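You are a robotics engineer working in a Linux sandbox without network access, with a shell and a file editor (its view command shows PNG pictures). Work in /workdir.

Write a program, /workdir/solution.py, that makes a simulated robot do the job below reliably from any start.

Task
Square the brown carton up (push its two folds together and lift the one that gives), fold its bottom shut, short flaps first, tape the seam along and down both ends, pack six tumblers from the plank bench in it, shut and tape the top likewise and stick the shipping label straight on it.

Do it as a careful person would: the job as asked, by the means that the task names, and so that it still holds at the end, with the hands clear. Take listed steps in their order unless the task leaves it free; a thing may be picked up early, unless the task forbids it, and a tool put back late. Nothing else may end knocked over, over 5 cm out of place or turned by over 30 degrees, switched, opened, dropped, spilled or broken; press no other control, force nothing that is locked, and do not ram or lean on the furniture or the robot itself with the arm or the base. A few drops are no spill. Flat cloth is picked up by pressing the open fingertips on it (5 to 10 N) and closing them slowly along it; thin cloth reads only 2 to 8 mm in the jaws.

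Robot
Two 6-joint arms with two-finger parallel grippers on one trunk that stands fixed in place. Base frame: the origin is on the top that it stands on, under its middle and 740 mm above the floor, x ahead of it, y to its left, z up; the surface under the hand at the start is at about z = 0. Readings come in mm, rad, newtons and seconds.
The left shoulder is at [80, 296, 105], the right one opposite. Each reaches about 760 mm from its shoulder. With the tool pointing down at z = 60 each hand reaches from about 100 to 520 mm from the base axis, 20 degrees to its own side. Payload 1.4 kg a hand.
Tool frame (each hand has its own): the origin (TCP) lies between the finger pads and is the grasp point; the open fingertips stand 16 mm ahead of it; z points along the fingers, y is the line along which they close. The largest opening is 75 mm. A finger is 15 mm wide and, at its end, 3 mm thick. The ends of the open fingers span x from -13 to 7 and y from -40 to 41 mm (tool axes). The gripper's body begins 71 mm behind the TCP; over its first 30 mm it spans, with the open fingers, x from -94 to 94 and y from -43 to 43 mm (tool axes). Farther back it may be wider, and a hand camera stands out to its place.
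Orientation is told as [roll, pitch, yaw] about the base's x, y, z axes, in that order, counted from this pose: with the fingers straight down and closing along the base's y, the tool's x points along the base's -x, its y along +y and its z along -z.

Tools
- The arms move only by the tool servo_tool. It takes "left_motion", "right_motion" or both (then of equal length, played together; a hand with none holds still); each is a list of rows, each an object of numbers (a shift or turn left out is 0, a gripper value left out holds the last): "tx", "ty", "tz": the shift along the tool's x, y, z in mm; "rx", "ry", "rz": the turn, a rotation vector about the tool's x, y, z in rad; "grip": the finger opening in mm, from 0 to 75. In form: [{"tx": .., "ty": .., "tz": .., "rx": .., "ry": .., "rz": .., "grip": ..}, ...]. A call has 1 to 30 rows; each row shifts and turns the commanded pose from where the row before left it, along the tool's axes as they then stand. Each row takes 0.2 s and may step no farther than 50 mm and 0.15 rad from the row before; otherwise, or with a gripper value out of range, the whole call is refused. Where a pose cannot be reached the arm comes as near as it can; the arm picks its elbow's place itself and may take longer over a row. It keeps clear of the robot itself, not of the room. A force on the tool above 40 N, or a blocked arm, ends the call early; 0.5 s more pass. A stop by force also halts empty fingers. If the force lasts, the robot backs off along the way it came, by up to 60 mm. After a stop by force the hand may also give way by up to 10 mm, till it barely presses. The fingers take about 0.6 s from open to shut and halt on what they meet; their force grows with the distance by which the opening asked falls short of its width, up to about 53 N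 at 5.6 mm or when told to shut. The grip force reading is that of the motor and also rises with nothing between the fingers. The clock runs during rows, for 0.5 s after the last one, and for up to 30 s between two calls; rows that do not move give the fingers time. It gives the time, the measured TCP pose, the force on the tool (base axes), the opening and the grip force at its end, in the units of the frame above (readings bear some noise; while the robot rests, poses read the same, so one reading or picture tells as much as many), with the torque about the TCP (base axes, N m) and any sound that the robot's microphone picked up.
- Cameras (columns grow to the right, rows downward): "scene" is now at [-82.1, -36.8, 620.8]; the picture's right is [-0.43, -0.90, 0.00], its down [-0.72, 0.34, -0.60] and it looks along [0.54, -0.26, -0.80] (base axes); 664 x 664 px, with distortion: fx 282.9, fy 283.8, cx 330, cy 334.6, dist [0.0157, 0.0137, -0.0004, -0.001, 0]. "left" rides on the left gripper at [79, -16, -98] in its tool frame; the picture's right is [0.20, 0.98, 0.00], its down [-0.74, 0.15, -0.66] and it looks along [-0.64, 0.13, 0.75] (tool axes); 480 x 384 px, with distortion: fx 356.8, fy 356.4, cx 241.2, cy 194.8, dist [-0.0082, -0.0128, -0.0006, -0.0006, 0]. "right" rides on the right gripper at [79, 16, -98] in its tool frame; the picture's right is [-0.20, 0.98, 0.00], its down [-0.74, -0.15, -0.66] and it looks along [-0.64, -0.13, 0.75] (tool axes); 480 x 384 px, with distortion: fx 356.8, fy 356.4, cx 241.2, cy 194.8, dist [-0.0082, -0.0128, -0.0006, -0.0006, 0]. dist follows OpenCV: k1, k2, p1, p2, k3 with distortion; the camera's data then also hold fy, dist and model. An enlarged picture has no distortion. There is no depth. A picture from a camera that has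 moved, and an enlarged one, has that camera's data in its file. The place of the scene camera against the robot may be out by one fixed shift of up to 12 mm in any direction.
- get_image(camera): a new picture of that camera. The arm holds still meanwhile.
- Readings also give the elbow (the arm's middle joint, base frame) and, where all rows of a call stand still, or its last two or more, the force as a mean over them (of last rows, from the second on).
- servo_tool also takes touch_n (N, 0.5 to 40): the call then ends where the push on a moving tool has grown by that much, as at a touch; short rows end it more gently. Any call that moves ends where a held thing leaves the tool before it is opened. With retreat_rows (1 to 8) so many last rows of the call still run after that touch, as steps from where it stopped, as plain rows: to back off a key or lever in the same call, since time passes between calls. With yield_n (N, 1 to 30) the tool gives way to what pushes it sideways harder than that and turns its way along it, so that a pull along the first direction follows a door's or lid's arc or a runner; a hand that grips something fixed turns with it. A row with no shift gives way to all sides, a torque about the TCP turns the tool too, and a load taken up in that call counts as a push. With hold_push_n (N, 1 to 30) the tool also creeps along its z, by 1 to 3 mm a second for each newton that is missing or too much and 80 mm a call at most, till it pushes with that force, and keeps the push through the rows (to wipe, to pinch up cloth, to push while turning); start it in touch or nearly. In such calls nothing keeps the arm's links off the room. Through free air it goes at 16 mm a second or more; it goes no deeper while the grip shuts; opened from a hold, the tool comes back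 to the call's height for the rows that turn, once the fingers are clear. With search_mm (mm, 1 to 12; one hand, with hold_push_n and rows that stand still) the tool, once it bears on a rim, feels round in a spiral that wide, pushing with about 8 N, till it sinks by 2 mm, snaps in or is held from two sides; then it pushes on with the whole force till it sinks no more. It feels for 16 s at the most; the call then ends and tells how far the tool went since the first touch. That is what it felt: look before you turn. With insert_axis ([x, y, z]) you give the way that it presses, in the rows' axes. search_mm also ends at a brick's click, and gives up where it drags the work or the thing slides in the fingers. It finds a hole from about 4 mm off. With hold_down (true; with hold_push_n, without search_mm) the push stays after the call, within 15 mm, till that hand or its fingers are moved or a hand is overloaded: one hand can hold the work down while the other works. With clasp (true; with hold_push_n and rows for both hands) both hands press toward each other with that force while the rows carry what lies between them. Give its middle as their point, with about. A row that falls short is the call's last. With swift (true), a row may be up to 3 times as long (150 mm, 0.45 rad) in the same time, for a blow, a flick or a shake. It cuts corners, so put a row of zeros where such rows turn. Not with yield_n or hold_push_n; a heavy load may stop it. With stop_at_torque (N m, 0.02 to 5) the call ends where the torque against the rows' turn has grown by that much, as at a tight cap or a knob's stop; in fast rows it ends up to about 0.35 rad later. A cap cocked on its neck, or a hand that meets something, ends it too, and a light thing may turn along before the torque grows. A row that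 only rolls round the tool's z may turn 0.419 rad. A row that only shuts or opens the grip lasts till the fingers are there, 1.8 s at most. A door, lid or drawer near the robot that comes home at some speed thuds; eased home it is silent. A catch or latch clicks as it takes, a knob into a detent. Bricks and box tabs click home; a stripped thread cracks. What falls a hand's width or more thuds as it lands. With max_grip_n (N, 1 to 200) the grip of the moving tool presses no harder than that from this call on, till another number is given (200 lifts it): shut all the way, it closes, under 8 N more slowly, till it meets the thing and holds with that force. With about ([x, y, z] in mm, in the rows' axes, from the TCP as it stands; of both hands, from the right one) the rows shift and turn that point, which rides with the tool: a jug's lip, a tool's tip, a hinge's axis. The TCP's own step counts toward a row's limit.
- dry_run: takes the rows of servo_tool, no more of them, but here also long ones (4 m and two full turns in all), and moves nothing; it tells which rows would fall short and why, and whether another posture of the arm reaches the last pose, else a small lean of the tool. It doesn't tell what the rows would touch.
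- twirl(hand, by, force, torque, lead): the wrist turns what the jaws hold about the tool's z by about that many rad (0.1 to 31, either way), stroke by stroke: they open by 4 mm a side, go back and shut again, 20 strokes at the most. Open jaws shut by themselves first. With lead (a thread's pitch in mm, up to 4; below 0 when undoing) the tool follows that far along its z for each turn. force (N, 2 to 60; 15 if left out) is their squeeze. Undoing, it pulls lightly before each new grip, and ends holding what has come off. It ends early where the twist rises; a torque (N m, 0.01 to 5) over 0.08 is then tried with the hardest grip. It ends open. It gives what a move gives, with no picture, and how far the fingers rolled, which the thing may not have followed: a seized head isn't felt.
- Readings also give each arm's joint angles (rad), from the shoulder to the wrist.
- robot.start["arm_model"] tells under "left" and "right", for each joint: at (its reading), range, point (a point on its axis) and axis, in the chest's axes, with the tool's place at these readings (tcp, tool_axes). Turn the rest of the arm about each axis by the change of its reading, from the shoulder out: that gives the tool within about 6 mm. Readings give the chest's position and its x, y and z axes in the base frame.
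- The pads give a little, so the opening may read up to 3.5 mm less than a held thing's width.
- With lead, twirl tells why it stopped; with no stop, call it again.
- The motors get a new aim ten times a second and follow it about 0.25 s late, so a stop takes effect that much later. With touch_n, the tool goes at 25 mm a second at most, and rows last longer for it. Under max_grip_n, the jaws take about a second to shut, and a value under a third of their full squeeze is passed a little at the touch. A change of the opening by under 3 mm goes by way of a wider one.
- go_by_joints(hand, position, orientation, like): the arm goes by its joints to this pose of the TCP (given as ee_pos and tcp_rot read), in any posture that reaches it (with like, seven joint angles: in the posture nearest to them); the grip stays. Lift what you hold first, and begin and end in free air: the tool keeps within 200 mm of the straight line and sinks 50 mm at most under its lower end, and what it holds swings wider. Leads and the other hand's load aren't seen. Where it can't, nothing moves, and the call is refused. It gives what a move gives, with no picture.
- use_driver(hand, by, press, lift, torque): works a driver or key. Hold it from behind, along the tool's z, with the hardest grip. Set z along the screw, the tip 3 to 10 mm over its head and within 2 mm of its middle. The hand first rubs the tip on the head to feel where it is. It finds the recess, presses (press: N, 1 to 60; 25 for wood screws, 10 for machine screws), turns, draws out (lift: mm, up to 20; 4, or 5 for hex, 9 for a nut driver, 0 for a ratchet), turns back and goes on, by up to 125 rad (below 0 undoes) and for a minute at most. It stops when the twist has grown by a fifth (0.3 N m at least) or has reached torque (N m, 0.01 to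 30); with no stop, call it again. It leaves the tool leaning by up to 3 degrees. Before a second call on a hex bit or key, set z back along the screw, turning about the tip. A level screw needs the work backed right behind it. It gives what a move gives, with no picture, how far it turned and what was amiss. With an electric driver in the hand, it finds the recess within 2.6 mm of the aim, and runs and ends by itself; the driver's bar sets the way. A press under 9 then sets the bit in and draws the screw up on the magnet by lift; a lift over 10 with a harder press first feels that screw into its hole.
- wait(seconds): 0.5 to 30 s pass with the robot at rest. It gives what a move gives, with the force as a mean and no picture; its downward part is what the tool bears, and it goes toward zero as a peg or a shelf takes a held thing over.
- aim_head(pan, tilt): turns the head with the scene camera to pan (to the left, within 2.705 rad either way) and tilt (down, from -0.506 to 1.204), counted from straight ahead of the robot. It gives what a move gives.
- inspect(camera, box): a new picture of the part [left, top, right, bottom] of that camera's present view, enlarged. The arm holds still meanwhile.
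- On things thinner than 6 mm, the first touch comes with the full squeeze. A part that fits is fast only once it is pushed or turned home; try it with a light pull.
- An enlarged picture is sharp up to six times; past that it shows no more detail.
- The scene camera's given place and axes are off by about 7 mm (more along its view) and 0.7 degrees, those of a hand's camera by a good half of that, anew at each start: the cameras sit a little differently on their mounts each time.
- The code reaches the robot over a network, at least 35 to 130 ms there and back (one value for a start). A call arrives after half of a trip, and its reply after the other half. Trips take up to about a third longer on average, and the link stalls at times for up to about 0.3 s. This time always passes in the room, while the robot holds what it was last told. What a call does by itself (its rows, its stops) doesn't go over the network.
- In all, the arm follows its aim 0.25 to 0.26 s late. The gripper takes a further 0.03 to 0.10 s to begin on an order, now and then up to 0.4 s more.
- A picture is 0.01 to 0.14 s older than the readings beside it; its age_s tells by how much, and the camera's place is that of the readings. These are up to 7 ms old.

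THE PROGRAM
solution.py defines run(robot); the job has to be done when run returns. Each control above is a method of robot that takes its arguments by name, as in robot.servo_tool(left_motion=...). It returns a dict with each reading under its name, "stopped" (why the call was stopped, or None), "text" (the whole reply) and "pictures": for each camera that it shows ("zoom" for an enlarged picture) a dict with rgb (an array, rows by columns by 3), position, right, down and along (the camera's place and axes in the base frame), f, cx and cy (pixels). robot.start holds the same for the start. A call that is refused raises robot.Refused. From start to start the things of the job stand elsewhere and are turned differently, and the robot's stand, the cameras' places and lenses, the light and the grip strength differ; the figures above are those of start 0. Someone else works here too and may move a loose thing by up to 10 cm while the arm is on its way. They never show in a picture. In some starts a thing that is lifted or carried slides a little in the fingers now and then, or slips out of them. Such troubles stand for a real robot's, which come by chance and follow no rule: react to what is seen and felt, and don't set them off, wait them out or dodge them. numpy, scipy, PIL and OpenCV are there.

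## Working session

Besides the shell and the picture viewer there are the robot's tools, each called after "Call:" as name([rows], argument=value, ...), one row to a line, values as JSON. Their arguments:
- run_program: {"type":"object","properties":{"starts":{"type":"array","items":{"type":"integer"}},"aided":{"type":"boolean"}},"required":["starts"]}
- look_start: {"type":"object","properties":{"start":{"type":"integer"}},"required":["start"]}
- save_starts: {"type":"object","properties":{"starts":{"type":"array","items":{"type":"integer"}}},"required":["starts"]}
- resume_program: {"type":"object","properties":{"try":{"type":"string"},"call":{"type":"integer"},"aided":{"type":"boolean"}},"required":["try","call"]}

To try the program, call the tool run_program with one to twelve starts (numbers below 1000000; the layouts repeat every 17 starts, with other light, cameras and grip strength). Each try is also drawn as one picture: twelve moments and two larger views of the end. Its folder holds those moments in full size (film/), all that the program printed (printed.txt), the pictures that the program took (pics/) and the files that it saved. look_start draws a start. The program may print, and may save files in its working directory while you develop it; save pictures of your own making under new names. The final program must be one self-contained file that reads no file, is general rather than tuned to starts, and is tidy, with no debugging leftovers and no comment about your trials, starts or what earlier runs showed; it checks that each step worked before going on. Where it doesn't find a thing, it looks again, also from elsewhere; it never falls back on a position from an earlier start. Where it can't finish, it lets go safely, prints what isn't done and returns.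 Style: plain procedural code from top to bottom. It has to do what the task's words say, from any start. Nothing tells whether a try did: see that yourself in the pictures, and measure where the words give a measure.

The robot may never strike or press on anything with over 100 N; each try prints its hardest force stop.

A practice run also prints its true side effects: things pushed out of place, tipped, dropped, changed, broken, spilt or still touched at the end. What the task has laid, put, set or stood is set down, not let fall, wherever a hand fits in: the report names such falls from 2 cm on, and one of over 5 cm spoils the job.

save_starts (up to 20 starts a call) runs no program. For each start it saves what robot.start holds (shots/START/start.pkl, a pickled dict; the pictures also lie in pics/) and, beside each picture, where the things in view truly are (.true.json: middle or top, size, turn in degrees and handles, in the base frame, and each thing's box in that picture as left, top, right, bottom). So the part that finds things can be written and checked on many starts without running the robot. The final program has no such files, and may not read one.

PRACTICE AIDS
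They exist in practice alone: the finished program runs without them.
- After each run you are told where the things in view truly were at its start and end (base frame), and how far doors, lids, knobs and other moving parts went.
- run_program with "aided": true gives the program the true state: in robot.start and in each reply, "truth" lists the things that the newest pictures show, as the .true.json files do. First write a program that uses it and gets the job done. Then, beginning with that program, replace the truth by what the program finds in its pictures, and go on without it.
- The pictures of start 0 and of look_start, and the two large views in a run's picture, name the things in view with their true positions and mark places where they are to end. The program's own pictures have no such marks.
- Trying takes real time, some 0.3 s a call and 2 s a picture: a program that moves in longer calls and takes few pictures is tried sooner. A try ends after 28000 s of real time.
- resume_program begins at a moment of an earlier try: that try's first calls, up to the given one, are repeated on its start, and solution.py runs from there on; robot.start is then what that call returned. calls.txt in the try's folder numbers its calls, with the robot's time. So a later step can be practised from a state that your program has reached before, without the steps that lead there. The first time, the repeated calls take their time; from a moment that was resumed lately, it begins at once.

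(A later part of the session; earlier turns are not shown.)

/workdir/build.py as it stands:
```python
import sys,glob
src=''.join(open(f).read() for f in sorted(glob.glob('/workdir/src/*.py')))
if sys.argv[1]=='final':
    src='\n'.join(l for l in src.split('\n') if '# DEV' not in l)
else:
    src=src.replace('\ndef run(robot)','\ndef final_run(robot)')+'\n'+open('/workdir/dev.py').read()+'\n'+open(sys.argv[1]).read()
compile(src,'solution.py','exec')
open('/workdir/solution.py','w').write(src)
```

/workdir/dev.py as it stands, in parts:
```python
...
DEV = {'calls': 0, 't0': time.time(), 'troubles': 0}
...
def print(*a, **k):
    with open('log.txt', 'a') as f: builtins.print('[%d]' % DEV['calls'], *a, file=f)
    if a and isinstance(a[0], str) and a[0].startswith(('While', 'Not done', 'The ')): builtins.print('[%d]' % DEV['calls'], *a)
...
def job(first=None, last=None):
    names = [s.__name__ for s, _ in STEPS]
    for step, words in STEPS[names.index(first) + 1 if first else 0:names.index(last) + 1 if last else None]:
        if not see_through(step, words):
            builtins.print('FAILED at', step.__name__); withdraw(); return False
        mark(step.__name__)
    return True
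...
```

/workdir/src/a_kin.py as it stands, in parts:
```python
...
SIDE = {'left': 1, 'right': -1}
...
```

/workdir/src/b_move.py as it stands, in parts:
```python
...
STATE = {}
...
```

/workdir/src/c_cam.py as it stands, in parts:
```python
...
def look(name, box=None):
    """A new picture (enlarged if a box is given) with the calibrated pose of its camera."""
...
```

```bash
cd /workdir && cat dev.py | head -120; cat e_full.py; cat dd; cat dry.py | head -80
```

```text
# ---- development harness (never part of the final program)
import pickle, time, json, os, traceback, builtins, glob
np.set_printoptions(precision=2, suppress=True, linewidth=220)
DEV = {'calls': 0, 't0': time.time(), 'troubles': 0}
SHAPES = {n: globals()[n] for n in 'FLAT TUBE STANDING HALF_FOLDED BOTTOM_FOLDED BOTTOM_TAPED ON_END UPRIGHT TOP_CREASED TOP_FOLDED TOP_TAPED'.split()}
rad = np.radians
def print(*a, **k):
    with open('log.txt', 'a') as f: builtins.print('[%d]' % DEV['calls'], *a, file=f)
    if a and isinstance(a[0], str) and a[0].startswith(('While', 'Not done', 'The ')): builtins.print('[%d]' % DEV['calls'], *a)
def fake_slip(kw):
    for h in SIDE:
        held = STATE['holding'].get(h)
        if not held or held[0] == 'label': DEV.pop('left to go' + h, None); continue
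        if 'left to go' + h not in DEV: DEV['left to go' + h] = DEV.get('slip', lambda n: 1e9)(held[0])
        for k, row in enumerate(kw.get(h + '_motion') or []):
            DEV['left to go' + h] -= np.linalg.norm([row['tx'], row['ty'], row['tz']])
            if DEV['left to go' + h] < 0:
                DEV['left to go' + h] = 1e9; row['grip'] = 56.0
                for m in ('left_motion', 'right_motion'):
                    if m in kw: kw[m] = kw[m][:k + 1]
                return True
class Counted:
    def __init__(s, robot): s._r = robot; s.start = robot.start; s.Refused = robot.Refused
    def __getattr__(s, name):
        f = getattr(s._r, name)
        def g(**kw):
            DEV['calls'] += 1
            lost = name == 'servo_tool' and fake_slip(kw)
            r = f(**kw)
            if lost: r = dict(r, stopped='emulated: the held thing left the tool')
            if name == 'servo_tool':
                with open('log.pkl', 'ab') as o: pickle.dump((DEV['calls'], dict(STATE['command']), {k: v for k, v in r.items() if k != 'pictures'}), o)
                if r.get('heard') and 'rip' not in str(r['heard']): print('   HEARD', r['heard'])
            return r
        return g
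def DEV_VIEW(name, view):
    os.makedirs('views', exist_ok=True)
    pickle.dump({k: v for k, v in view.items() if k != 'rgb'} | {'name': name, 'truth': STATE.get('truth'), 'hands': {h: where(h) for h in SIDE}, 'gaps': {h: gap(h) for h in SIDE}, 'carton': STATE.get('carton')}, open('views/%03d.pkl' % DEV['calls'], 'wb'))
    view['call'] = DEV['calls']; view['truth'] = STATE.get('truth')
    cv2.imwrite('views/%03d.png' % DEV['calls'], view['rgb'][..., ::-1], [cv2.IMWRITE_PNG_COMPRESSION, 1])
def shape_name(shape): return next((n for n, s in SHAPES.items() if s is shape), None)
def mark(name):
    st = {k: v for k, v in STATE.items() if k not in ('robot', 'shape', 'truth')}
    for k in ('overview', 'carton view'):
        if st.get(k): st[k] = {a: b for a, b in st[k].items() if a not in ('tones', 'card')}
    st['reading'] = {k: v for k, v in st['reading'].items() if k != 'pictures'}
    st['shape name'] = shape_name(STATE.get('shape'))
    pickle.dump((st, DEV['calls']), open('mark_%s.pkl' % name, 'wb'))
    print('MARK', name, 'clock', STATE['reading']['clock'], 'real', round(time.time() - DEV['t0']), 'cpu', round(time.process_time()))
def restore(run, name):
    st, DEV['calls'] = pickle.load(open('/workdir/runs/%s/mark_%s.pkl' % (run, name), 'rb'))
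    STATE.update(st)
    if st.get('shape name'): STATE['shape'] = SHAPES[st['shape name']]
def truth(*keys):
    return [t for t in (STATE.get('truth') or []) if any(k in t['name'] for k in keys)]
def angles():
    short = lambda n: ''.join({'back': 'K', 'bottom': 'b', 'top': 't', 'flap': '', 'wall': ''}.get(w, w[0].upper()) for w in n.split()[2:]) or 'C'
    if STATE.get('truth'): print('      ', ' '.join(sorted('%s=%s' % (short(t['name']), round(t['now']) if 'now' in t else (t.get('centre') or t.get('top'), t.get('yaw'), t.get('tilt'))) for t in truth('brown carton'))).replace('.0,', ',').replace(', ', ','))
def DEV_CARTON(frame, supports):
    print('   carton', frame[:2, 3].round(), round(np.degrees(yaw_of(frame)), 1), np.round(supports, 2)); angles()
class Halt(Exception): pass
def DEV_TROUBLE(step, tried):
    DEV['troubles'] += 1; DEV['grave'] = DEV.get('grave', 0) + (not any(w in str(__import__('sys').exc_info()[1]) for w in ('not where', 'left the tool')))
    print(''.join(traceback.format_exc().split('\n    ')[0:0]), [f.name for f in traceback.extract_tb(__import__('sys').exc_info()[2])][1:])
    mark('trouble%d' % DEV['troubles']); look('scene')
    if 'carton' in STATE: snap()
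    if DEV['grave'] >= DEV.get('halt', 99) or DEV['troubles'] > DEV.get('most', 8): raise Halt()
def snap(points=None):
    if DEV.get('snaps', True):
        v = look_at(corners(STATE['carton'], (-130, 130), (-110, 110), (0, 230)) if points is None else points); angles(); return v
def from_mark(robot, marks):
    """restores the mark that matches the moment resumed; gives its name"""
    def miss(m):
        r = pickle.load(open('/workdir/runs/%s/mark_%s.pkl' % m, 'rb'))[0]['reading']
        return abs(r['clock'] - robot.start['clock']) / 300 + sum(np.abs(np.subtract(r[h + '_joint angles'], robot.start[h + '_joint angles'])).sum() for h in SIDE)
    m = min(marks, key=miss); restore(*m); builtins.print('resumed', m, DEV['calls']); print('resumed', m)
    return m[1]
def job(first=None, last=None):
    names = [s.__name__ for s, _ in STEPS]
    for step, words in STEPS[names.index(first) + 1 if first else 0:names.index(last) + 1 if last else None]:
        if not see_through(step, words):
            builtins.print('FAILED at', step.__name__); withdraw(); return False
        mark(step.__name__)
    return True
def run(robot):
    begin(Counted(robot))
    try:
        experiment(robot)
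    except Halt:
        builtins.print('halted')
    except Exception:
        print(traceback.format_exc()); builtins.print(traceback.format_exc()[-500:])
    mark('end'); builtins.print('calls', DEV['calls'], 'clock', round(STATE['reading']['clock']), 'real', round(time.time() - DEV['t0']))
def replay_state(run, call):
    """the arms' state after a call of an earlier run"""
    with open('/workdir/runs/%s/log.pkl' % run, 'rb') as f:
        while True:
            try: n, cmd, r = pickle.load(f)
            except EOFError: break
            if n > call: break
            STATE['command'] = cmd; STATE['reading'] = r
    DEV['calls'] = call; STATE['astray'] = set()
def felt(h, point=TIP):
    q = ik(h, read_pose(h))[0]; tau = (ik(h, STATE['command'][h])[0] - q) * STIFFNESS
    w = 1 / np.array([1, 1, 1, .15, .15, .15])
    return np.linalg.lstsq((jacobian(h, q, point)[:3] * 1e-3).T * w[:, None], tau * w, rcond=None)[0]
say = builtins.print
def same_start(robot, marks, name):
    """takes over what an earlier run on this start had found"""
    for run in marks:
        first = pickle.load(open('/workdir/runs/%s/start.pkl' % run, 'rb'))
        if np.abs(np.subtract(first, robot.start['pictures']['scene']['f'])) < 1e-3:
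            keep = {k: STATE[k] for k in ('command', 'reading')}; restore(run, name); STATE.update(keep); DEV['calls'] = 0
            swing(left=PARKED, right=PARKED); STATE['robot'].aim_head(pan=HEAD[0], tilt=HEAD[1]); return int(run.split('start')[1])
def experiment(robot):
    DEV['halt']=3; job()
#!/bin/bash
# dry-run several layouts on both processors
cd /workdir; export OMP_NUM_THREADS=1 OPENBLAS_NUM_THREADS=1
echo "$@" | tr ' ' '\n' | xargs -P2 -I{} sh -c 'timeout 500 python3 dry.py {} $LAST > /tmp/dry_{}.txt 2>&1'
for n in "$@"; do echo "##### $n"; grep -v -E "${HIDE:-^xxx}" /tmp/dry_$n.txt | cut -c1-220; done
# kinematic dry run of the whole job with faked perception:  python3 dry.py LAYOUT [last step]
import os,sys,pickle,inspect,time,builtins,numpy as np
seed=int(sys.argv[1]); n=seed%100; rng=np.random.default_rng(seed); os.makedirs('/tmp/dry%d'%seed,exist_ok=True); os.chdir('/tmp/dry%d'%seed)
import glob
src=''.join(open(f).read() for f in sorted(glob.glob('/workdir/src/*.py'))).replace('\ndef run(robot)','\ndef final_run(robot)')+open('/workdir/dev.py').read()
g={}; exec(compile(src,'solution.py','exec'),g); globals().update({k:v for k,v in g.items() if not k.startswith('__') and k!='print'})
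S=STATE; L=pickle.load(open('/workdir/layouts.pkl','rb'))[n]
QUIET=('   roll','   lift','   fold','   drag','   levels','   shoved','   packed','take','MARK','   carton')
def say(*a,**k):
    if not (a and isinstance(a[0],str) and a[0].startswith(QUIET)): builtins.print(*[round(float(x),1) if isinstance(x,(float,np.floating)) else x for x in a])
g['print']=say
WORST={}
class Fake:
    class Refused(Exception): pass
    start=pickle.load(open('/workdir/shots/2/start.pkl','rb'))
    def servo_tool(s,left_motion=None,right_motion=None,**kw):
        r=dict(S['reading']); names=[]; f=sys._getframe()
        while f: names.append(f.f_code.co_name); f=f.f_back
        who=next(x for x in names[1:] if x not in ('g','play','move','steer','set_grip','go','roll','lift','bear_down','<genexpr>','<listcomp>','swing','dab','let_go'))
        for h,m in (('left',left_motion),('right',right_motion)):
            if not m: continue
            T=S['command'][h]; q=true_joints(h,aim(h)); U=fk(h,q-joint_error(h,q-joint_error(h,q))); r[h+'_ee_pos']=list(U[:3,3]); r[h+'_tcp_rot']=list(Rotation.from_matrix(U[:3,:3]@TOOL_DOWN).as_euler('xyz'))
            for row in m[::-1]:
                if np.linalg.norm([row['tx'],row['ty'],row['tz']])>50 or np.linalg.norm([row['rx'],row['ry'],row['rz']])>0.15: print('   ROW TOO LONG',who,h,row)
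                out=hand_points(h,row.get('grip',r[h+'_finger_gap'])); V=to_true(h,T); clouds,thick=postures(h,V,out)
                vals={'reach':100*reach_margin(h,V)+8,'body':body_room(h,clouds)+5}
                load=apply(V,S['held'][h]); pts=np.vstack([clouds[0],load]); ar=np.r_[thick,np.zeros(len(load))]
                for name,box in S['solids'].items():
                    if name=='carton' and who!='travel': continue
                    if who in ('take_tumbler','grip_tumbler','put_tumbler') and name.startswith('tumbler') and np.linalg.norm((S['tumblers'][name]-T[:3,3])[:2])<30: continue
                    if who in ('lift_gun','put_gun_down') and name in GUN_PARTS or 'drag_gun' in names and name in GUN_PARTS or who in ('pick_label','hold_label') and name in ('label','feeder') or 'slide_feeder' in names and name=='feeder': continue
                    vals[name]=(solid_distance(pts,box)-ar).min()
                for k,v in vals.items():
                    if v<4: WORST[(who,h,k)]=min(WORST.get((who,h,k),99),round(v))
                T=T@inverse(pose([row['tx'],row['ty'],row['tz']],turn_matrix([row['rx'],row['ry'],row['rz']])))
            if 'grip' in m[-1]:
                r[h+'_finger_gap']=m[-1]['grip']
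                if m[-1]['grip']==0 and 'set_grip' in names: r[h+'_finger_gap']={'lift_gun':22,'grip_tumbler':47}.get(names[names.index('set_grip')+1],0)
            k=len(m)
        r['clock']+=0.2*k+0.7; r['stopped']=None; r['text']=''; r['heard']='snap' if 'tape_seam' in names and '<genexpr>' in names else 'rip'
        return r
    def __getattr__(s,n): return lambda **kw: S['reading']
def nothing(*a,**k): return None
for name in ('look','look_at','snap','confirm_carton','confirm_label','true_up_gun','carton_view','mark','DEV_CARTON'): g[name]=nothing
def parked(): park('left','right')
for name in ('see_tumblers','see_gun','see_label'): g[name]=parked
def fake_survey():
    swing(left=PARKED,right=PARKED)
    S['solids']['wall']=solid(L['wall'],(0,200),(-2000,2000),(-100,1500)); S['solids']['leaflet']=solid(L['leaflet']@pose(R=ry(np.pi/6)),(0,170),(-210,210),(0,306))
    S['wood']=pickle.load(open('/workdir/woods.pkl','rb'))[n]
    note_label(L['label']); note_carton(L['flat'],FLAT); note_gun(L['gun'])
    for k,t in enumerate(L['tumblers']): note_tumbler('tumbler %d'%k,t)
    S['overview']={'T':pose((-82,-37,620))}; S['homes']={'label':S['label'],'gun':S['gun']}; S['carton view']=None
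def see_carton(*e):
    if e: note_carton(e[0][0]@(place(*rng.normal(size=2)*5,rng.normal()*(4 if e[0][1] is FLAT else 2.2)) if seed>99 else np.eye(4)),e[0][1])
    elif seed>99 and S['shape'] is FLAT: note_carton(S['carton']@place(*rng.normal(size=2)*7,rng.normal()*6),FLAT)
    return S['shape']
g.update(see_carton=see_carton,confirm_gun=lambda:S['gun'],feel_down=lambda *a:0,tape_shows=lambda:True,fit_carton=lambda v,s,f,*a:(f,1),
    fit_label=lambda v,f:(f,vec(100,76)),see_flaps=lambda *k:[0,0] if S['shape'] is UPRIGHT or (S['shape'] is TOP_CREASED and k==(2,3)) else [80,80],fit_gun=lambda v,gun:(gun,1),
    confirm_tumbler=lambda h,s:0*Z,label_in=lambda v:None,turn_head=nothing,fit_skewed=lambda v,s,f:(f,1,0))
_sq=square_carton
def fake_square():
    keep=g['pushing']; g['pushing']=lambda h,T,*a:T; _sq(); g['pushing']=keep
g['square_carton']=fake_square
_ts=tape_seam
g['tape_seam']=lambda *a:_ts(*a) or True
begin(Fake())
if seed>99:
    cals=sorted(glob.glob('/workdir/runs/09*/mark_calibrate.pkl')+glob.glob('/workdir/runs/08*/mark_calibrate.pkl')+glob.glob('/workdir/runs/059*/mark_cal.pkl'))
    c=pickle.load(open(cals[rng.integers(len(cals))],'rb'))[0]; S.update({k:c[k] for k in ('offset','shift','sag')})
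    L['tumblers']=[t+np.r_[rng.normal(size=2)*2,0][:len(t)] for t in L['tumblers']]
fake_survey()
for step,words in STEPS[2:]:
    t=time.time(); c=S['reading']['clock']; WORST.clear()
    try: step()
    except Trouble as e:
        import traceback; print('TROUBLE',step.__name__,e,[f.name for f in traceback.extract_tb(sys.exc_info()[2])][1:]); print(WORST); S['shape name']=shape_name(S['shape']); os.makedirs('/tmp/dry%d'%seed,exist_ok=True); pickle.dump(({k:v for k,v in S.items() if k not in ('robot','reading')}|{'reading':{k:v for k,v in S['reading'].items() if k!='pictures'}},0),open('/tmp/dry%d/mark_end.pkl'%seed,'wb')); break
    print('==',step.__name__,'cpu %d sim %d'%(time.time()-t,S['reading']['clock']-c),' '.join('%s.%s.%s=%d'%(a,b[0],k,v) for (a,b,k),v in WORST.items()))
    if step.__name__ in sys.argv[2:]: break
    if step.__name__==os.environ.get('DROP'):
```

```bash
cd /workdir && cat > e_pinch.py <<'E'
def experiment(robot):
    rng = np.random.default_rng(int(robot.start['pictures']['scene']['f'] * 1000))
    left = {'gun': int(rng.random() < 0.3), 'tumbler': 1}
    def slip(name):
        kind = name.split()[0]
        if left[kind] and rng.random() < (0.6 if kind == 'gun' else 0.15):
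            left[kind] -= 1
            return rng.uniform(40, 450) if kind == 'gun' else 15 + 300 * rng.random() ** 2
        return 1e9
    servo = STATE['robot'].servo_tool
    def stopping(**kw):
        r = servo(**kw)
        if not DEV.get('pinched') and any(f.name == 'hold_label' for f in traceback.extract_stack()):
            DEV['pinched'] = True
            print('pinch', r['stopped'], [np.round(np.subtract(r[h + '_ee_pos'], STATE['reading'][h + '_ee_pos']), 1) for h in SIDE])
            r = dict(r, stopped=r['stopped'] or 'emulated force stop')
        return r
    STATE['robot'].servo_tool = stopping
    DEV.update(slip=slip, halt=3, most=10, snaps=False)
    job(); look('scene')
E
HIDE='^(xxx)' ./dd 205 | tail -4; python3 build.py e_pinch.py
```

```text
  File "/workdir/dry.py", line 7, in <module>
    S=STATE; L=pickle.load(open('/workdir/layouts.pkl','rb'))[n]
               ~~~~~~~~~~~~~~~~~~~~~~~~~~~~~~~~~~~~~~~~~~~~~~^^^
KeyError: 5
```

Call:
run_program(starts=[194,195,196,197,199,201,203,204,205,206], aided=true)

```text
start 194: the program ran to its end; ended at 1442 s after 818 calls; force stops 0; side effects: none; picture: runs/109_start194/film.png
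truly, at the start (base frame, mm): brown carton middle [365.0, -514.0, 2.0], turned -52.0 degrees; tumbler middle [494.0, -409.0, 29.0], turned -95.0 degrees; brown carton inside top [334.0, -538.0, 74.0], turned -52.0 degrees; tumbler middle [310.0, -160.0, 29.0], turned -45.0 degrees; tumbler middle [367.0, -217.0, 29.0], turned -45.0 degrees; tumbler middle [310.0, -274.0, 29.0], turned -45.0 degrees; tumbler middle [424.0, -274.0, 29.0], turned -45.0 degrees; tumbler middle [252.0, -217.0, 29.0], turned -45.0 degrees; shipping label middle [540.0, -337.0, 75.0], turned -45.0 degrees; brown carton left bottom flap middle [285.0, -538.0, 8.0], turned to 0.0 degrees (shut 90.0, open 0.0); brown carton front bottom flap middle [301.0, -564.0, 2.0], turned to 0.0 degrees (shut 90.0, open 0.0); brown carton back bottom flap middle [387.0, -674.0, 11.0], turned to 0.0 degrees (shut 90.0, open 0.0); brown carton left wall middle [346.0, -490.0, 8.0], turned to 2.0 degrees (shut 90.0, open 0.0); brown carton right bottom flap middle [409.0, -695.0, 4.0], turned to -0.0 degrees (shut 90.0, open 0.0); brown carton back wall middle [451.0, -624.0, 11.0], turned to 178.0 degrees (shut 90.0, open 0.0); brown carton left top flap middle [407.0, -442.0, 8.0], turned to 0.0 degrees (shut 90.0, open 0.0)
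truly, at the end (base frame, mm): brown carton middle [177.0, 31.0, 47.0], turned 9.0 degrees; tumbler middle [185.0, -2.0, 33.0], turned 11.0 degrees; shipping label middle [188.0, -16.0, 95.0], turned 100.0 degrees; brown carton back top flap middle [201.0, -74.0, 93.0], turned to 90.1 degrees (shut 90.0, open 0.0)
truly, parts that move: brown carton left bottom flap turns from 90 (shut) to 0 (open) degrees: 0 at the start, 0 to 153.2 on the way, 89.7 at the end; brown carton front bottom flap turns from 90 (shut) to 0 (open) degrees: 0 at the start, 0 to 90.3 on the way, 90 at the end; brown carton back bottom flap turns from 90 (shut) to 0 (open) degrees: 0 at the start, -1.5 to 90.3 on the way, 90 at the end; brown carton left wall turns from 90 (shut) to 0 (open) degrees: 2 at the start, 2 to 135 on the way, 87.2 at the end; brown carton right bottom flap turns from 90 (shut) to 0 (open) degrees: -0 at the start, -0 to 152.8 on the way, 89.7 at the end; brown carton back wall turns from 90 (shut) to 0 (open) degrees: 178 at the start, 45 to 178 on the way, 92.8 at the end; brown carton left top flap turns from 90 (shut) to 0 (open) degrees: 0 at the start, -1.6 to 112.8 on the way, 89.9 at the end; brown carton front top flap turns from 90 (shut) to 0 (open) degrees: 0 at the start, 0 to 90.3 on the way, 90.2 at the end
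[256] While taping the bottom: a move ended early: emulated: the held thing left the tool
[433] While packing the tumblers: a move ended early: emulated: the held thing left the tool
calls 818 clock 1442 real 1456

start 195: the program ran to its end; ended at 1349 s after 778 calls; force stops 0; side effects: none; picture: runs/109_start195/film.png
truly, at the start (base frame, mm): brown carton middle [351.0, -463.0, 2.0], turned -54.0 degrees; tumbler middle [239.0, -89.0, 29.0], turned -45.0 degrees; tumbler middle [296.0, -146.0, 29.0], turned -45.0 degrees; tumbler middle [239.0, -204.0, 29.0], turned -45.0 degrees; tumbler middle [182.0, -146.0, 29.0], turned -45.0 degrees; tumbler middle [354.0, -204.0, 29.0], turned -45.0 degrees; tumbler middle [296.0, -261.0, 29.0], turned -45.0 degrees; shipping label middle [469.0, -267.0, 75.0], turned -45.0 degrees; label feeder middle [492.0, -243.0, 38.0], turned -45.0 degrees; brown carton left top flap middle [396.0, -393.0, 8.0], turned to 0.0 degrees (shut 90.0, open 0.0); brown carton front top flap middle [416.0, -415.0, 2.0], turned to 0.0 degrees (shut 90.0, open 0.0); brown carton left wall middle [333.0, -438.0, 8.0], turned to 2.0 degrees (shut 90.0, open 0.0); brown carton left bottom flap middle [270.0, -484.0, 8.0], turned to 0.0 degrees (shut 90.0, open 0.0); brown carton front bottom flap middle [285.0, -510.0, 2.0], turned to 0.0 degrees (shut 90.0, open 0.0); brown carton back top flap middle [498.0, -528.0, 11.0], turned to 0.0 degrees (shut 90.0, open 0.0); brown carton back wall middle [433.0, -576.0, 11.0], turned to 178.0 degrees (shut 90.0, open 0.0)
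truly, at the end (base frame, mm): brown carton middle [176.0, 38.0, 47.0], turned 10.0 degrees; tumbler middle [184.0, 2.0, 33.0], turned -116.0 degrees; shipping label middle [181.0, -5.0, 95.0], turned 101.0 degrees; brown carton back top flap middle [198.0, -68.0, 93.0], turned to 89.8 degrees (shut 90.0, open 0.0)
truly, parts that move: brown carton left top flap turns from 90 (shut) to 0 (open) degrees: 0 at the start, -0.8 to 113.4 on the way, 89.9 at the end; brown carton front top flap turns from 90 (shut) to 0 (open) degrees: 0 at the start, 0 to 90.3 on the way, 90.2 at the end; brown carton left wall turns from 90 (shut) to 0 (open) degrees: 2 at the start, 2 to 135 on the way, 89 at the end; brown carton left bottom flap turns from 90 (shut) to 0 (open) degrees: 0 at the start, 0 to 152.4 on the way, 89.7 at the end; brown carton front bottom flap turns from 90 (shut) to 0 (open) degrees: 0 at the start, 0 to 90.4 on the way, 90 at the end; brown carton back top flap turns from 90 (shut) to 0 (open) degrees: 0 at the start, 0 to 90.3 on the way, 89.8 at the end; brown carton back wall turns from 90 (shut) to 0 (open) degrees: 178 at the start, 45 to 178 on the way, 91 at the end; brown carton back bottom flap turns from 90 (shut) to 0 (open) degrees: 0 at the start, 0 to 90.3 on the way, 90 at the end
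[97] While making room: a move ended early: emulated: the held thing left the tool
[324] While taping the bottom: a move ended early: emulated: the held thing left the tool
[464] While packing the tumblers: a tumbler is not where it was
calls 778 clock 1349 real 1373

start 196: the program ran to its end; ended at 1163 s after 639 calls; force stops 0; side effects: none; picture: runs/109_start196/film.png
truly, at the start (base frame, mm): tumbler middle [189.0, 83.0, 29.0], turned -100.0 degrees; brown carton inside top [94.0, -78.0, 74.0], turned -91.0 degrees; tumbler middle [343.0, -130.0, 29.0], turned -110.0 degrees; tumbler middle [199.0, 161.0, 29.0], turned -60.0 degrees; tumbler middle [369.0, 267.0, 29.0], turned -89.0 degrees; tumbler middle [278.0, 168.0, 29.0], turned -63.0 degrees; tumbler middle [208.0, 301.0, 29.0], turned -79.0 degrees; shipping label middle [312.0, 22.0, 75.0], turned -81.0 degrees; carton leaflet middle [588.0, -196.0, 133.0], turned -88.0 degrees; brown carton back top flap middle [213.0, -220.0, 11.0], turned to 0.0 degrees (shut 90.0, open 0.0); red tape gun middle [194.0, -430.0, 29.0], turned 0.0 degrees; label feeder middle [344.0, 26.0, 38.0], turned -81.0 degrees; brown carton back wall middle [132.0, -219.0, 11.0], turned to 178.0 degrees (shut 90.0, open 0.0); brown carton front top flap middle [215.0, -80.0, 2.0], turned to 0.0 degrees (shut 90.0, open 0.0); brown carton left top flap middle [212.0, -50.0, 8.0], turned to 0.0 degrees (shut 90.0, open 0.0); brown carton back bottom flap middle [51.0, -218.0, 11.0], turned to 0.0 degrees (shut 90.0, open 0.0)
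truly, at the end (base frame, mm): brown carton middle [179.0, 36.0, 47.0], turned 9.0 degrees; tumbler middle [184.0, 4.0, 33.0], turned -163.0 degrees; shipping label middle [195.0, -61.0, 95.0], turned -81.0 degrees; brown carton back top flap middle [199.0, -70.0, 93.0], turned to 90.1 degrees (shut 90.0, open 0.0)
truly, parts that move: brown carton back top flap turns from 90 (shut) to 0 (open) degrees: 0 at the start, 0 to 90.3 on the way, 90.1 at the end; brown carton back wall turns from 90 (shut) to 0 (open) degrees: 178 at the start, 45 to 178 on the way, 91.1 at the end; brown carton front top flap turns from 90 (shut) to 0 (open) degrees: 0 at the start, -0.3 to 90.3 on the way, 90.2 at the end; brown carton left top flap turns from 90 (shut) to 0 (open) degrees: 0 at the start, -1.4 to 112.8 on the way, 89.8 at the end; brown carton back bottom flap turns from 90 (shut) to 0 (open) degrees: 0 at the start, -0.1 to 90.3 on the way, 90 at the end; brown carton left wall turns from 90 (shut) to 0 (open) degrees: 2 at the start, 2 to 135 on the way, 88.9 at the end; brown carton left bottom flap turns from 90 (shut) to 0 (open) degrees: 0 at the start, 0 to 152.6 on the way, 89.7 at the end; brown carton front bottom flap turns from 90 (shut) to 0 (open) degrees: 0 at the start, 0 to 90.3 on the way, 90 at the end
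[76] While making room: a move ended early: emulated: the held thing left the tool
calls 639 clock 1163 real 1219

start 197: the program ran to its end; ended at 1185 s after 640 calls; force stops 0; side effects: none; picture: runs/109_start197/film.png
truly, at the start (base frame, mm): tumbler middle [333.0, 63.0, 29.0], turned -112.0 degrees; brown carton inside top [109.0, -148.0, 74.0], turned -82.0 degrees; tumbler middle [193.0, 18.0, 29.0], turned -90.0 degrees; tumbler middle [302.0, -44.0, 29.0], turned -83.0 degrees; tumbler middle [275.0, 144.0, 29.0], turned -120.0 degrees; tumbler middle [163.0, 197.0, 29.0], turned -97.0 degrees; tumbler middle [152.0, 91.0, 29.0], turned -106.0 degrees; shipping label middle [297.0, -167.0, 75.0], turned -84.0 degrees; label feeder middle [330.0, -163.0, 38.0], turned -84.0 degrees; brown carton back top flap middle [248.0, -269.0, 11.0], turned to 0.0 degrees (shut 90.0, open 0.0); carton leaflet middle [616.0, -335.0, 133.0], turned -90.0 degrees; brown carton back wall middle [168.0, -280.0, 11.0], turned to 178.0 degrees (shut 90.0, open 0.0); brown carton front top flap middle [228.0, -130.0, 2.0], turned to 0.0 degrees (shut 90.0, open 0.0); red tape gun middle [219.0, -500.0, 29.0], turned -8.0 degrees; brown carton left top flap middle [220.0, -101.0, 8.0], turned to 0.0 degrees (shut 90.0, open 0.0); brown carton back bottom flap middle [87.0, -292.0, 11.0], turned to 0.0 degrees (shut 90.0, open 0.0)
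truly, at the end (base frame, mm): brown carton middle [179.0, 35.0, 47.0], turned 9.0 degrees; tumbler middle [194.0, -76.0, 33.0], turned -30.0 degrees; shipping label middle [193.0, -60.0, 95.0], turned -80.0 degrees; brown carton back top flap middle [200.0, -71.0, 93.0], turned to 90.1 degrees (shut 90.0, open 0.0); label feeder middle [360.0, -170.0, 38.0], turned -85.0 degrees; brown carton right top flap middle [258.0, -27.0, 89.0], turned to 89.8 degrees (shut 90.0, open 0.0)
truly, parts that move: brown carton back top flap turns from 90 (shut) to 0 (open) degrees: 0 at the start, -0.1 to 90.3 on the way, 90.1 at the end; brown carton back wall turns from 90 (shut) to 0 (open) degrees: 178 at the start, 45 to 178 on the way, 92.3 at the end; brown carton front top flap turns from 90 (shut) to 0 (open) degrees: 0 at the start, 0 to 90.3 on the way, 90.2 at the end; brown carton left top flap turns from 90 (shut) to 0 (open) degrees: 0 at the start, -1.5 to 112.2 on the way, 89.8 at the end; brown carton back bottom flap turns from 90 (shut) to 0 (open) degrees: 0 at the start, -0.3 to 90.4 on the way, 90 at the end; brown carton left wall turns from 90 (shut) to 0 (open) degrees: 2 at the start, 2 to 135 on the way, 87.7 at the end; brown carton left bottom flap turns from 90 (shut) to 0 (open) degrees: 0 at the start, 0 to 152.3 on the way, 89.7 at the end; brown carton front bottom flap turns from 90 (shut) to 0 (open) degrees: 0 at the start, 0 to 90.4 on the way, 90 at the end
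[374] While packing the tumblers: a move ended early: emulated: the held thing left the tool
calls 640 clock 1185 real 1218

start 199: the program ran to its end; ended at 1273 s after 705 calls; force stops 0; side effects: none; picture: runs/109_start199/film.png
truly, at the start (base frame, mm): brown carton middle [316.0, -478.0, 2.0], turned -26.0 degrees; tumbler middle [398.0, -177.0, 29.0], turned -14.0 degrees; brown carton inside top [299.0, -513.0, 74.0], turned -26.0 degrees; tumbler middle [376.0, -321.0, 29.0], turned -38.0 degrees; tumbler middle [297.0, -277.0, 29.0], turned -58.0 degrees; tumbler middle [450.0, -280.0, 29.0], turned -43.0 degrees; tumbler middle [309.0, -126.0, 29.0], turned -40.0 degrees; tumbler middle [236.0, -200.0, 29.0], turned -49.0 degrees; shipping label middle [552.0, -396.0, 75.0], turned -18.0 degrees; brown carton left bottom flap middle [256.0, -535.0, 8.0], turned to 0.0 degrees (shut 90.0, open 0.0); brown carton front bottom flap middle [281.0, -551.0, 2.0], turned to 0.0 degrees (shut 90.0, open 0.0); brown carton left wall middle [289.0, -465.0, 8.0], turned to 2.0 degrees (shut 90.0, open 0.0); brown carton back bottom flap middle [407.0, -611.0, 11.0], turned to 0.0 degrees (shut 90.0, open 0.0); brown carton left top flap middle [323.0, -395.0, 8.0], turned to 0.0 degrees (shut 90.0, open 0.0); brown carton back wall middle [443.0, -538.0, 11.0], turned to 178.0 degrees (shut 90.0, open 0.0); brown carton front top flap middle [351.0, -404.0, 2.0], turned to 0.0 degrees (shut 90.0, open 0.0)
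truly, at the end (base frame, mm): brown carton middle [179.0, 35.0, 47.0], turned 10.0 degrees; tumbler middle [187.0, 0.0, 33.0], turned 146.0 degrees; shipping label middle [190.0, -58.0, 95.0], turned 99.0 degrees; brown carton back top flap middle [202.0, -71.0, 93.0], turned to 90.1 degrees (shut 90.0, open 0.0)
truly, parts that move: brown carton left bottom flap turns from 90 (shut) to 0 (open) degrees: 0 at the start, 0 to 152.9 on the way, 89.7 at the end; brown carton front bottom flap turns from 90 (shut) to 0 (open) degrees: 0 at the start, -1.4 to 90.4 on the way, 90 at the end; brown carton left wall turns from 90 (shut) to 0 (open) degrees: 2 at the start, 2 to 135 on the way, 88.4 at the end; brown carton back bottom flap turns from 90 (shut) to 0 (open) degrees: 0 at the start, -1.5 to 90.4 on the way, 90 at the end; brown carton left top flap turns from 90 (shut) to 0 (open) degrees: 0 at the start, -1.4 to 113.3 on the way, 89.8 at the end; brown carton back wall turns from 90 (shut) to 0 (open) degrees: 178 at the start, 45 to 178 on the way, 91.6 at the end; brown carton front top flap turns from 90 (shut) to 0 (open) degrees: 0 at the start, 0 to 90.3 on the way, 90.2 at the end; brown carton back top flap turns from 90 (shut) to 0 (open) degrees: 0 at the start, 0 to 90.3 on the way, 90.1 at the end
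[398] While packing the tumblers: a move ended early: emulated: the held thing left the tool
calls 705 clock 1273 real 1296

start 201: the program ran to its end; ended at 1309 s after 748 calls; force stops 0; side effects: none; picture: runs/109_start201/film.png
truly, at the start (base frame, mm): tumbler middle [296.0, -146.0, 29.0], turned -45.0 degrees; tumbler middle [239.0, -89.0, 29.0], turned -45.0 degrees; tumbler middle [354.0, -204.0, 29.0], turned -45.0 degrees; tumbler middle [296.0, -261.0, 29.0], turned -45.0 degrees; tumbler middle [239.0, -204.0, 29.0], turned -45.0 degrees; tumbler middle [182.0, -146.0, 29.0], turned -45.0 degrees; shipping label middle [469.0, -267.0, 75.0], turned -45.0 degrees; label feeder middle [492.0, -243.0, 38.0], turned -45.0 degrees; brown carton left top flap middle [376.0, -387.0, 8.0], turned to 0.0 degrees (shut 90.0, open 0.0); brown carton front top flap middle [400.0, -406.0, 2.0], turned to 0.0 degrees (shut 90.0, open 0.0); brown carton left wall middle [322.0, -442.0, 8.0], turned to 2.0 degrees (shut 90.0, open 0.0); brown carton back top flap middle [499.0, -505.0, 11.0], turned to 0.0 degrees (shut 90.0, open 0.0); brown carton left bottom flap middle [267.0, -497.0, 8.0], turned to 0.0 degrees (shut 90.0, open 0.0); brown carton front bottom flap middle [285.0, -521.0, 2.0], turned to 0.0 degrees (shut 90.0, open 0.0); brown carton back wall middle [442.0, -562.0, 11.0], turned to 178.0 degrees (shut 90.0, open 0.0); brown carton back bottom flap middle [384.0, -620.0, 11.0], turned to 0.0 degrees (shut 90.0, open 0.0)
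truly, at the end (base frame, mm): brown carton middle [175.0, 35.0, 47.0], turned 11.0 degrees; tumbler middle [183.0, -3.0, 33.0], turned -125.0 degrees; shipping label middle [182.0, -9.0, 95.0], turned 100.0 degrees; brown carton back top flap middle [198.0, -70.0, 93.0], turned to 89.6 degrees (shut 90.0, open 0.0)
truly, parts that move: brown carton left top flap turns from 90 (shut) to 0 (open) degrees: 0 at the start, -1.5 to 113.1 on the way, 89.9 at the end; brown carton front top flap turns from 90 (shut) to 0 (open) degrees: 0 at the start, 0 to 90.3 on the way, 90.2 at the end; brown carton left wall turns from 90 (shut) to 0 (open) degrees: 2 at the start, 2 to 135 on the way, 88.3 at the end; brown carton back top flap turns from 90 (shut) to 0 (open) degrees: 0 at the start, 0 to 90.3 on the way, 89.6 at the end; brown carton left bottom flap turns from 90 (shut) to 0 (open) degrees: 0 at the start, 0 to 153.1 on the way, 89.7 at the end; brown carton front bottom flap turns from 90 (shut) to 0 (open) degrees: 0 at the start, 0 to 90.4 on the way, 90 at the end; brown carton back wall turns from 90 (shut) to 0 (open) degrees: 178 at the start, 45 to 178 on the way, 91.7 at the end; brown carton back bottom flap turns from 90 (shut) to 0 (open) degrees: 0 at the start, -0.1 to 90.4 on the way, 90 at the end
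[99] While making room: a move ended early: emulated: the held thing left the tool
[421] While packing the tumblers: a tumbler is not where it was
calls 748 clock 1308 real 1362

start 203: the program ran to its end; ended at 1492 s after 807 calls; force stops 2, the hardest at 41 N; side effects: carton left top is still touched; carton right top is still touched; picture: runs/109_start203/film.png
truly, at the start (base frame, mm): brown carton middle [343.0, -463.0, 2.0], turned -45.0 degrees; tumbler middle [296.0, -261.0, 29.0], turned -45.0 degrees; tumbler middle [296.0, -146.0, 29.0], turned -45.0 degrees; tumbler middle [239.0, -89.0, 29.0], turned -45.0 degrees; tumbler middle [182.0, -146.0, 29.0], turned -45.0 degrees; tumbler middle [239.0, -204.0, 29.0], turned -45.0 degrees; tumbler middle [354.0, -204.0, 29.0], turned -45.0 degrees; shipping label middle [469.0, -267.0, 75.0], turned -45.0 degrees; label feeder middle [492.0, -243.0, 38.0], turned -45.0 degrees; brown carton left top flap middle [376.0, -387.0, 8.0], turned to 0.0 degrees (shut 90.0, open 0.0); brown carton front top flap middle [400.0, -406.0, 2.0], turned to 0.0 degrees (shut 90.0, open 0.0); brown carton left wall middle [322.0, -442.0, 8.0], turned to 2.0 degrees (shut 90.0, open 0.0); brown carton back top flap middle [499.0, -505.0, 11.0], turned to 0.0 degrees (shut 90.0, open 0.0); brown carton left bottom flap middle [267.0, -497.0, 8.0], turned to 0.0 degrees (shut 90.0, open 0.0); brown carton front bottom flap middle [285.0, -521.0, 2.0], turned to 0.0 degrees (shut 90.0, open 0.0); brown carton back bottom flap middle [384.0, -620.0, 11.0], turned to 0.0 degrees (shut 90.0, open 0.0)
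truly, at the end (base frame, mm): brown carton middle [201.0, 58.0, 47.0], turned 1.0 degrees; tumbler middle [133.0, -53.0, 36.0], turned 55.0 degrees; brown carton inside top [202.0, -14.0, 8.0], turned 1.0 degrees; tumbler middle [203.0, 25.0, 33.0], turned -173.0 degrees; tumbler middle [280.0, -47.0, 36.0], turned 30.0 degrees; tumbler middle [202.0, -53.0, 33.0], turned 129.0 degrees; tumbler middle [129.0, 23.0, 36.0], turned -127.0 degrees; tumbler middle [278.0, 24.0, 36.0], turned -160.0 degrees; shipping label middle [469.0, -267.0, 75.0], turned -45.0 degrees; brown carton left top flap middle [106.0, -16.0, 125.0], turned to 2.8 degrees (shut 90.0, open 0.0); brown carton right top flap middle [306.0, -11.0, 125.0], turned to 2.3 degrees (shut 90.0, open 0.0); brown carton right wall middle [307.0, -11.0, 47.0], turned to 87.2 degrees (shut 90.0, open 0.0); brown carton left wall middle [104.0, -16.0, 47.0], turned to 87.2 degrees (shut 90.0, open 0.0); brown carton front top flap middle [201.0, 57.0, 129.0], turned to 1.2 degrees (shut 90.0, open 0.0); brown carton back top flap middle [211.0, -79.0, 128.0], turned to 9.2 degrees (shut 90.0, open 0.0); brown carton right bottom flap middle [272.0, -14.0, 5.0], turned to 89.7 degrees (shut 90.0, open 0.0)
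truly, parts that move: brown carton left top flap turns from 90 (shut) to 0 (open) degrees: 0 at the start, -1.7 to 2.9 on the way, 2.8 at the end; brown carton front top flap turns from 90 (shut) to 0 (open) degrees: 0 at the start, 0 to 2.7 on the way, 1.2 at the end; brown carton left wall turns from 90 (shut) to 0 (open) degrees: 2 at the start, 2 to 135 on the way, 87.2 at the end; brown carton back top flap turns from 90 (shut) to 0 (open) degrees: 0 at the start, 0 to 26.2 on the way, 9.2 at the end; brown carton left bottom flap turns from 90 (shut) to 0 (open) degrees: 0 at the start, 0 to 152.1 on the way, 89.7 at the end; brown carton front bottom flap turns from 90 (shut) to 0 (open) degrees: 0 at the start, 0 to 90.3 on the way, 90 at the end; brown carton back bottom flap turns from 90 (shut) to 0 (open) degrees: 0 at the start, 0 to 90.3 on the way, 90 at the end; brown carton back wall turns from 90 (shut) to 0 (open) degrees: 178 at the start, 45 to 178 on the way, 92.8 at the end
[244] While taping the bottom: a move ended early: emulated: the held thing left the tool
[470] While packing the tumblers: a move ended early: stopped in row 5 (right hand): the held thing left the tool; the commanded pose is now the measured one
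[634] While packing the tumblers: a move ended early: emulated: the held thing left the tool
[705] While folding the short top flaps: a move ended early: stopped in row 4 (right hand): the force on the tool passed its limit at 40 N (the readings are from after the stop); the commanded pose is now the measured one
[759] While folding the short top flaps: a short top flap has not stayed down
[806] While folding the short top flaps: a move ended early: stopped in row 5 (right hand): the force on the tool passed its limit at 41 N (the readings are from after the stop); the commanded pose is now the measured one
halted
calls 807 clock 1492 real 1553

start 204: the program ran to its end; ended at 1234 s after 680 calls; force stops 0; side effects: none; picture: runs/109_start204/film.png
truly, at the start (base frame, mm): tumbler middle [315.0, -142.0, 29.0], turned -34.0 degrees; brown carton inside top [215.0, -459.0, 74.0], turned -48.0 degrees; tumbler middle [351.0, -256.0, 29.0], turned -64.0 degrees; tumbler middle [171.0, -127.0, 29.0], turned -77.0 degrees; tumbler middle [250.0, -197.0, 29.0], turned -54.0 degrees; tumbler middle [475.0, -276.0, 29.0], turned -133.0 degrees; tumbler middle [272.0, -50.0, 29.0], turned -69.0 degrees; shipping label middle [414.0, -134.0, 75.0], turned -40.0 degrees; brown carton front top flap middle [306.0, -379.0, 2.0], turned to 0.0 degrees (shut 90.0, open 0.0); brown carton left top flap middle [283.0, -359.0, 8.0], turned to 0.0 degrees (shut 90.0, open 0.0); label feeder middle [436.0, -109.0, 38.0], turned -40.0 degrees; brown carton back top flap middle [399.0, -483.0, 11.0], turned to 0.0 degrees (shut 90.0, open 0.0); brown carton left wall middle [225.0, -410.0, 8.0], turned to 2.0 degrees (shut 90.0, open 0.0); brown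 carton back wall middle [338.0, -537.0, 11.0], turned to 178.0 degrees (shut 90.0, open 0.0); brown carton left bottom flap middle [167.0, -462.0, 8.0], turned to 0.0 degrees (shut 90.0, open 0.0); brown carton front bottom flap middle [184.0, -487.0, 2.0], turned to 0.0 degrees (shut 90.0, open 0.0)
truly, at the end (base frame, mm): brown carton middle [172.0, 34.0, 47.0], turned 10.0 degrees; tumbler middle [189.0, -71.0, 33.0], turned -158.0 degrees; shipping label middle [179.0, -11.0, 95.0], turned 101.0 degrees; brown carton back top flap middle [197.0, -71.0, 93.0], turned to 89.8 degrees (shut 90.0, open 0.0)
truly, parts that move: brown carton front top flap turns from 90 (shut) to 0 (open) degrees: 0 at the start, 0 to 90.3 on the way, 90 at the end; brown carton left top flap turns from 90 (shut) to 0 (open) degrees: 0 at the start, -2.1 to 108.5 on the way, 89.7 at the end; brown carton back top flap turns from 90 (shut) to 0 (open) degrees: 0 at the start, 0 to 90.3 on the way, 89.8 at the end; brown carton left wall turns from 90 (shut) to 0 (open) degrees: 2 at the start, 2 to 135 on the way, 87.5 at the end; brown carton back wall turns from 90 (shut) to 0 (open) degrees: 178 at the start, 45 to 178 on the way, 92.5 at the end; brown carton left bottom flap turns from 90 (shut) to 0 (open) degrees: 0 at the start, 0 to 152.1 on the way, 89.7 at the end; brown carton front bottom flap turns from 90 (shut) to 0 (open) degrees: 0 at the start, -1.2 to 90.4 on the way, 90 at the end; brown carton right top flap turns from 90 (shut) to 0 (open) degrees: -0 at the start, -0 to 111.2 on the way, 89.7 at the end
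[106] While making room: a move ended early: emulated: the held thing left the tool
[500] While folding the short top flaps: a short top flap has not stayed down
calls 680 clock 1233 real 1279

start 205: the program ran to its end; ended at 975 s after 568 calls; force stops 0; side effects: none; picture: runs/109_start205/film.png
truly, at the start (base frame, mm): tumbler middle [195.0, 112.0, 29.0], turned -94.0 degrees; brown carton inside top [70.0, -47.0, 74.0], turned -88.0 degrees; tumbler middle [309.0, 158.0, 29.0], turned -108.0 degrees; tumbler middle [353.0, -70.0, 29.0], turned 85.0 degrees; tumbler middle [124.0, 98.0, 29.0], turned -89.0 degrees; tumbler middle [308.0, 283.0, 29.0], turned -96.0 degrees; tumbler middle [228.0, 220.0, 29.0], turned -58.0 degrees; shipping label middle [432.0, 66.0, 75.0], turned -114.0 degrees; red tape gun middle [258.0, -422.0, 29.0], turned 5.0 degrees; carton leaflet middle [606.0, -262.0, 133.0], turned -86.0 degrees; brown carton back top flap middle [196.0, -183.0, 11.0], turned to 0.0 degrees (shut 90.0, open 0.0); label feeder middle [462.0, 52.0, 38.0], turned -114.0 degrees; brown carton back wall middle [115.0, -186.0, 11.0], turned to 178.0 degrees (shut 90.0, open 0.0); brown carton front top flap middle [191.0, -43.0, 2.0], turned to 0.0 degrees (shut 90.0, open 0.0); brown carton left top flap middle [186.0, -13.0, 8.0], turned to 0.0 degrees (shut 90.0, open 0.0); brown carton back bottom flap middle [33.0, -189.0, 11.0], turned to 0.0 degrees (shut 90.0, open 0.0)
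truly, at the end (base frame, mm): brown carton middle [175.0, 41.0, 47.0], turned 10.0 degrees; tumbler middle [197.0, -67.0, 33.0], turned 147.0 degrees; tumbler middle [183.0, 8.0, 33.0], turned -173.0 degrees; tumbler middle [272.0, -56.0, 36.0], turned -80.0 degrees; shipping label middle [432.0, 66.0, 75.0], turned -114.0 degrees; brown carton back top flap middle [201.0, -72.0, 115.0], turned to 52.9 degrees (shut 90.0, open 0.0); red tape gun middle [391.0, -242.0, 49.0], turned 150.0 degrees
truly, parts that move: brown carton back top flap turns from 90 (shut) to 0 (open) degrees: 0 at the start, 0 to 90.3 on the way, 52.9 at the end; brown carton back wall turns from 90 (shut) to 0 (open) degrees: 178 at the start, 45 to 178 on the way, 92.2 at the end; brown carton front top flap turns from 90 (shut) to 0 (open) degrees: 0 at the start, 0 to 90.3 on the way, 52.3 at the end; brown carton left top flap turns from 90 (shut) to 0 (open) degrees: 0 at the start, -1.4 to 112.8 on the way, 88.5 at the end; brown carton back bottom flap turns from 90 (shut) to 0 (open) degrees: 0 at the start, -0.7 to 90.3 on the way, 90 at the end; brown carton left wall turns from 90 (shut) to 0 (open) degrees: 2 at the start, 2 to 135 on the way, 87.8 at the end; brown carton left bottom flap turns from 90 (shut) to 0 (open) degrees: 0 at the start, 0 to 152.9 on the way, 89.7 at the end; brown carton front bottom flap turns from 90 (shut) to 0 (open) degrees: 0 at the start, 0 to 90.4 on the way, 90 at the end
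[479] While taping the top: a move ended early: emulated: the held thing left the tool
[511] While taping the top: tape gun not found
[539] While taping the top: tape gun not found
[567] While taping the top: tape gun not found
halted
calls 568 clock 969 real 1082

start 206: the program ran to its end; ended at 1124 s after 683 calls; force stops 1, the hardest at 40 N; side effects: none; picture: runs/109_start206/film.png
truly, at the start (base frame, mm): tumbler middle [269.0, 6.0, 29.0], turned -106.0 degrees; brown carton inside top [144.0, -153.0, 74.0], turned -86.0 degrees; tumbler middle [337.0, 95.0, 29.0], turned -98.0 degrees; tumbler middle [184.0, 84.0, 29.0], turned -82.0 degrees; tumbler middle [309.0, 208.0, 29.0], turned -109.0 degrees; tumbler middle [212.0, 179.0, 29.0], turned -66.0 degrees; tumbler middle [186.0, 9.0, 29.0], turned -96.0 degrees; shipping label middle [384.0, -43.0, 75.0], turned -92.0 degrees; brown carton back top flap middle [275.0, -283.0, 11.0], turned to 0.0 degrees (shut 90.0, open 0.0); carton leaflet middle [591.0, -367.0, 133.0], turned -81.0 degrees; brown carton back wall middle [194.0, -289.0, 11.0], turned to 178.0 degrees (shut 90.0, open 0.0); brown carton front top flap middle [264.0, -143.0, 2.0], turned to 0.0 degrees (shut 90.0, open 0.0); brown carton left top flap middle [258.0, -114.0, 8.0], turned to 0.0 degrees (shut 90.0, open 0.0); label feeder middle [417.0, -45.0, 38.0], turned -92.0 degrees; red tape gun middle [173.0, -487.0, 29.0], turned 15.0 degrees; brown carton left wall middle [181.0, -120.0, 8.0], turned to 2.0 degrees (shut 90.0, open 0.0)
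truly, at the end (base frame, mm): brown carton middle [165.0, 20.0, 47.0], turned 10.0 degrees; tumbler middle [402.0, 197.0, 29.0], turned -78.0 degrees; brown carton inside top [178.0, -51.0, 8.0], turned 10.0 degrees; tumbler middle [100.0, -30.0, 36.0], turned -169.0 degrees; tumbler middle [457.0, -131.0, 29.0], turned -24.0 degrees; tumbler middle [244.0, -1.0, 36.0], turned -117.0 degrees; tumbler middle [115.0, -103.0, 36.0], turned -47.0 degrees; tumbler middle [262.0, -74.0, 36.0], turned 27.0 degrees; shipping label middle [435.0, -28.0, 75.0], turned -94.0 degrees; brown carton back top flap middle [195.0, -120.0, 129.0], turned to 1.4 degrees (shut 90.0, open 0.0); brown carton right top flap middle [280.0, -32.0, 125.0], turned to -0.1 degrees (shut 90.0, open 0.0); brown carton front top flap middle [165.0, 19.0, 129.0], turned to 1.4 degrees (shut 90.0, open 0.0); brown carton left top flap middle [79.0, -69.0, 125.0], turned to -1.4 degrees (shut 90.0, open 0.0)
truly, parts that move: brown carton back top flap turns from 90 (shut) to 0 (open) degrees: 0 at the start, 0 to 5.2 on the way, 1.4 at the end; brown carton back wall turns from 90 (shut) to 0 (open) degrees: 178 at the start, 45 to 178 on the way, 91.8 at the end; brown carton front top flap turns from 90 (shut) to 0 (open) degrees: 0 at the start, 0 to 1.6 on the way, 1.4 at the end; brown carton left top flap turns from 90 (shut) to 0 (open) degrees: 0 at the start, -1.4 to 1.3 on the way, -1.4 at the end; brown carton left wall turns from 90 (shut) to 0 (open) degrees: 2 at the start, 2 to 135 on the way, 88.2 at the end; brown carton left bottom flap turns from 90 (shut) to 0 (open) degrees: 0 at the start, 0 to 152.6 on the way, 89.9 at the end; brown carton front bottom flap turns from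 90 (shut) to 0 (open) degrees: 0 at the start, 0 to 90.4 on the way, 90.2 at the end; brown carton back bottom flap turns from 90 (shut) to 0 (open) degrees: 0 at the start, -0.2 to 90.4 on the way, 90 at the end
[109] While making room: a move ended early: stopped in row 5 (right hand): the held thing left the tool; the commanded pose is now the measured one
[134] While making room: a tumbler is not where it was
[439] While packing the tumblers: a move ended early: stopped in row 12 (right hand): the held thing left the tool; the commanded pose is now the measured one
[516] While packing the tumblers: a move ended early: stopped in row 12 (left hand): the arm was blocked; the commanded pose is now the measured one
[553] While packing the tumblers: a move ended early: stopped in row 12 (left hand): the arm was blocked; the commanded pose is now the measured one
[682] While packing the tumblers: tumblers not found
halted
calls 683 clock 1122 real 1247
```

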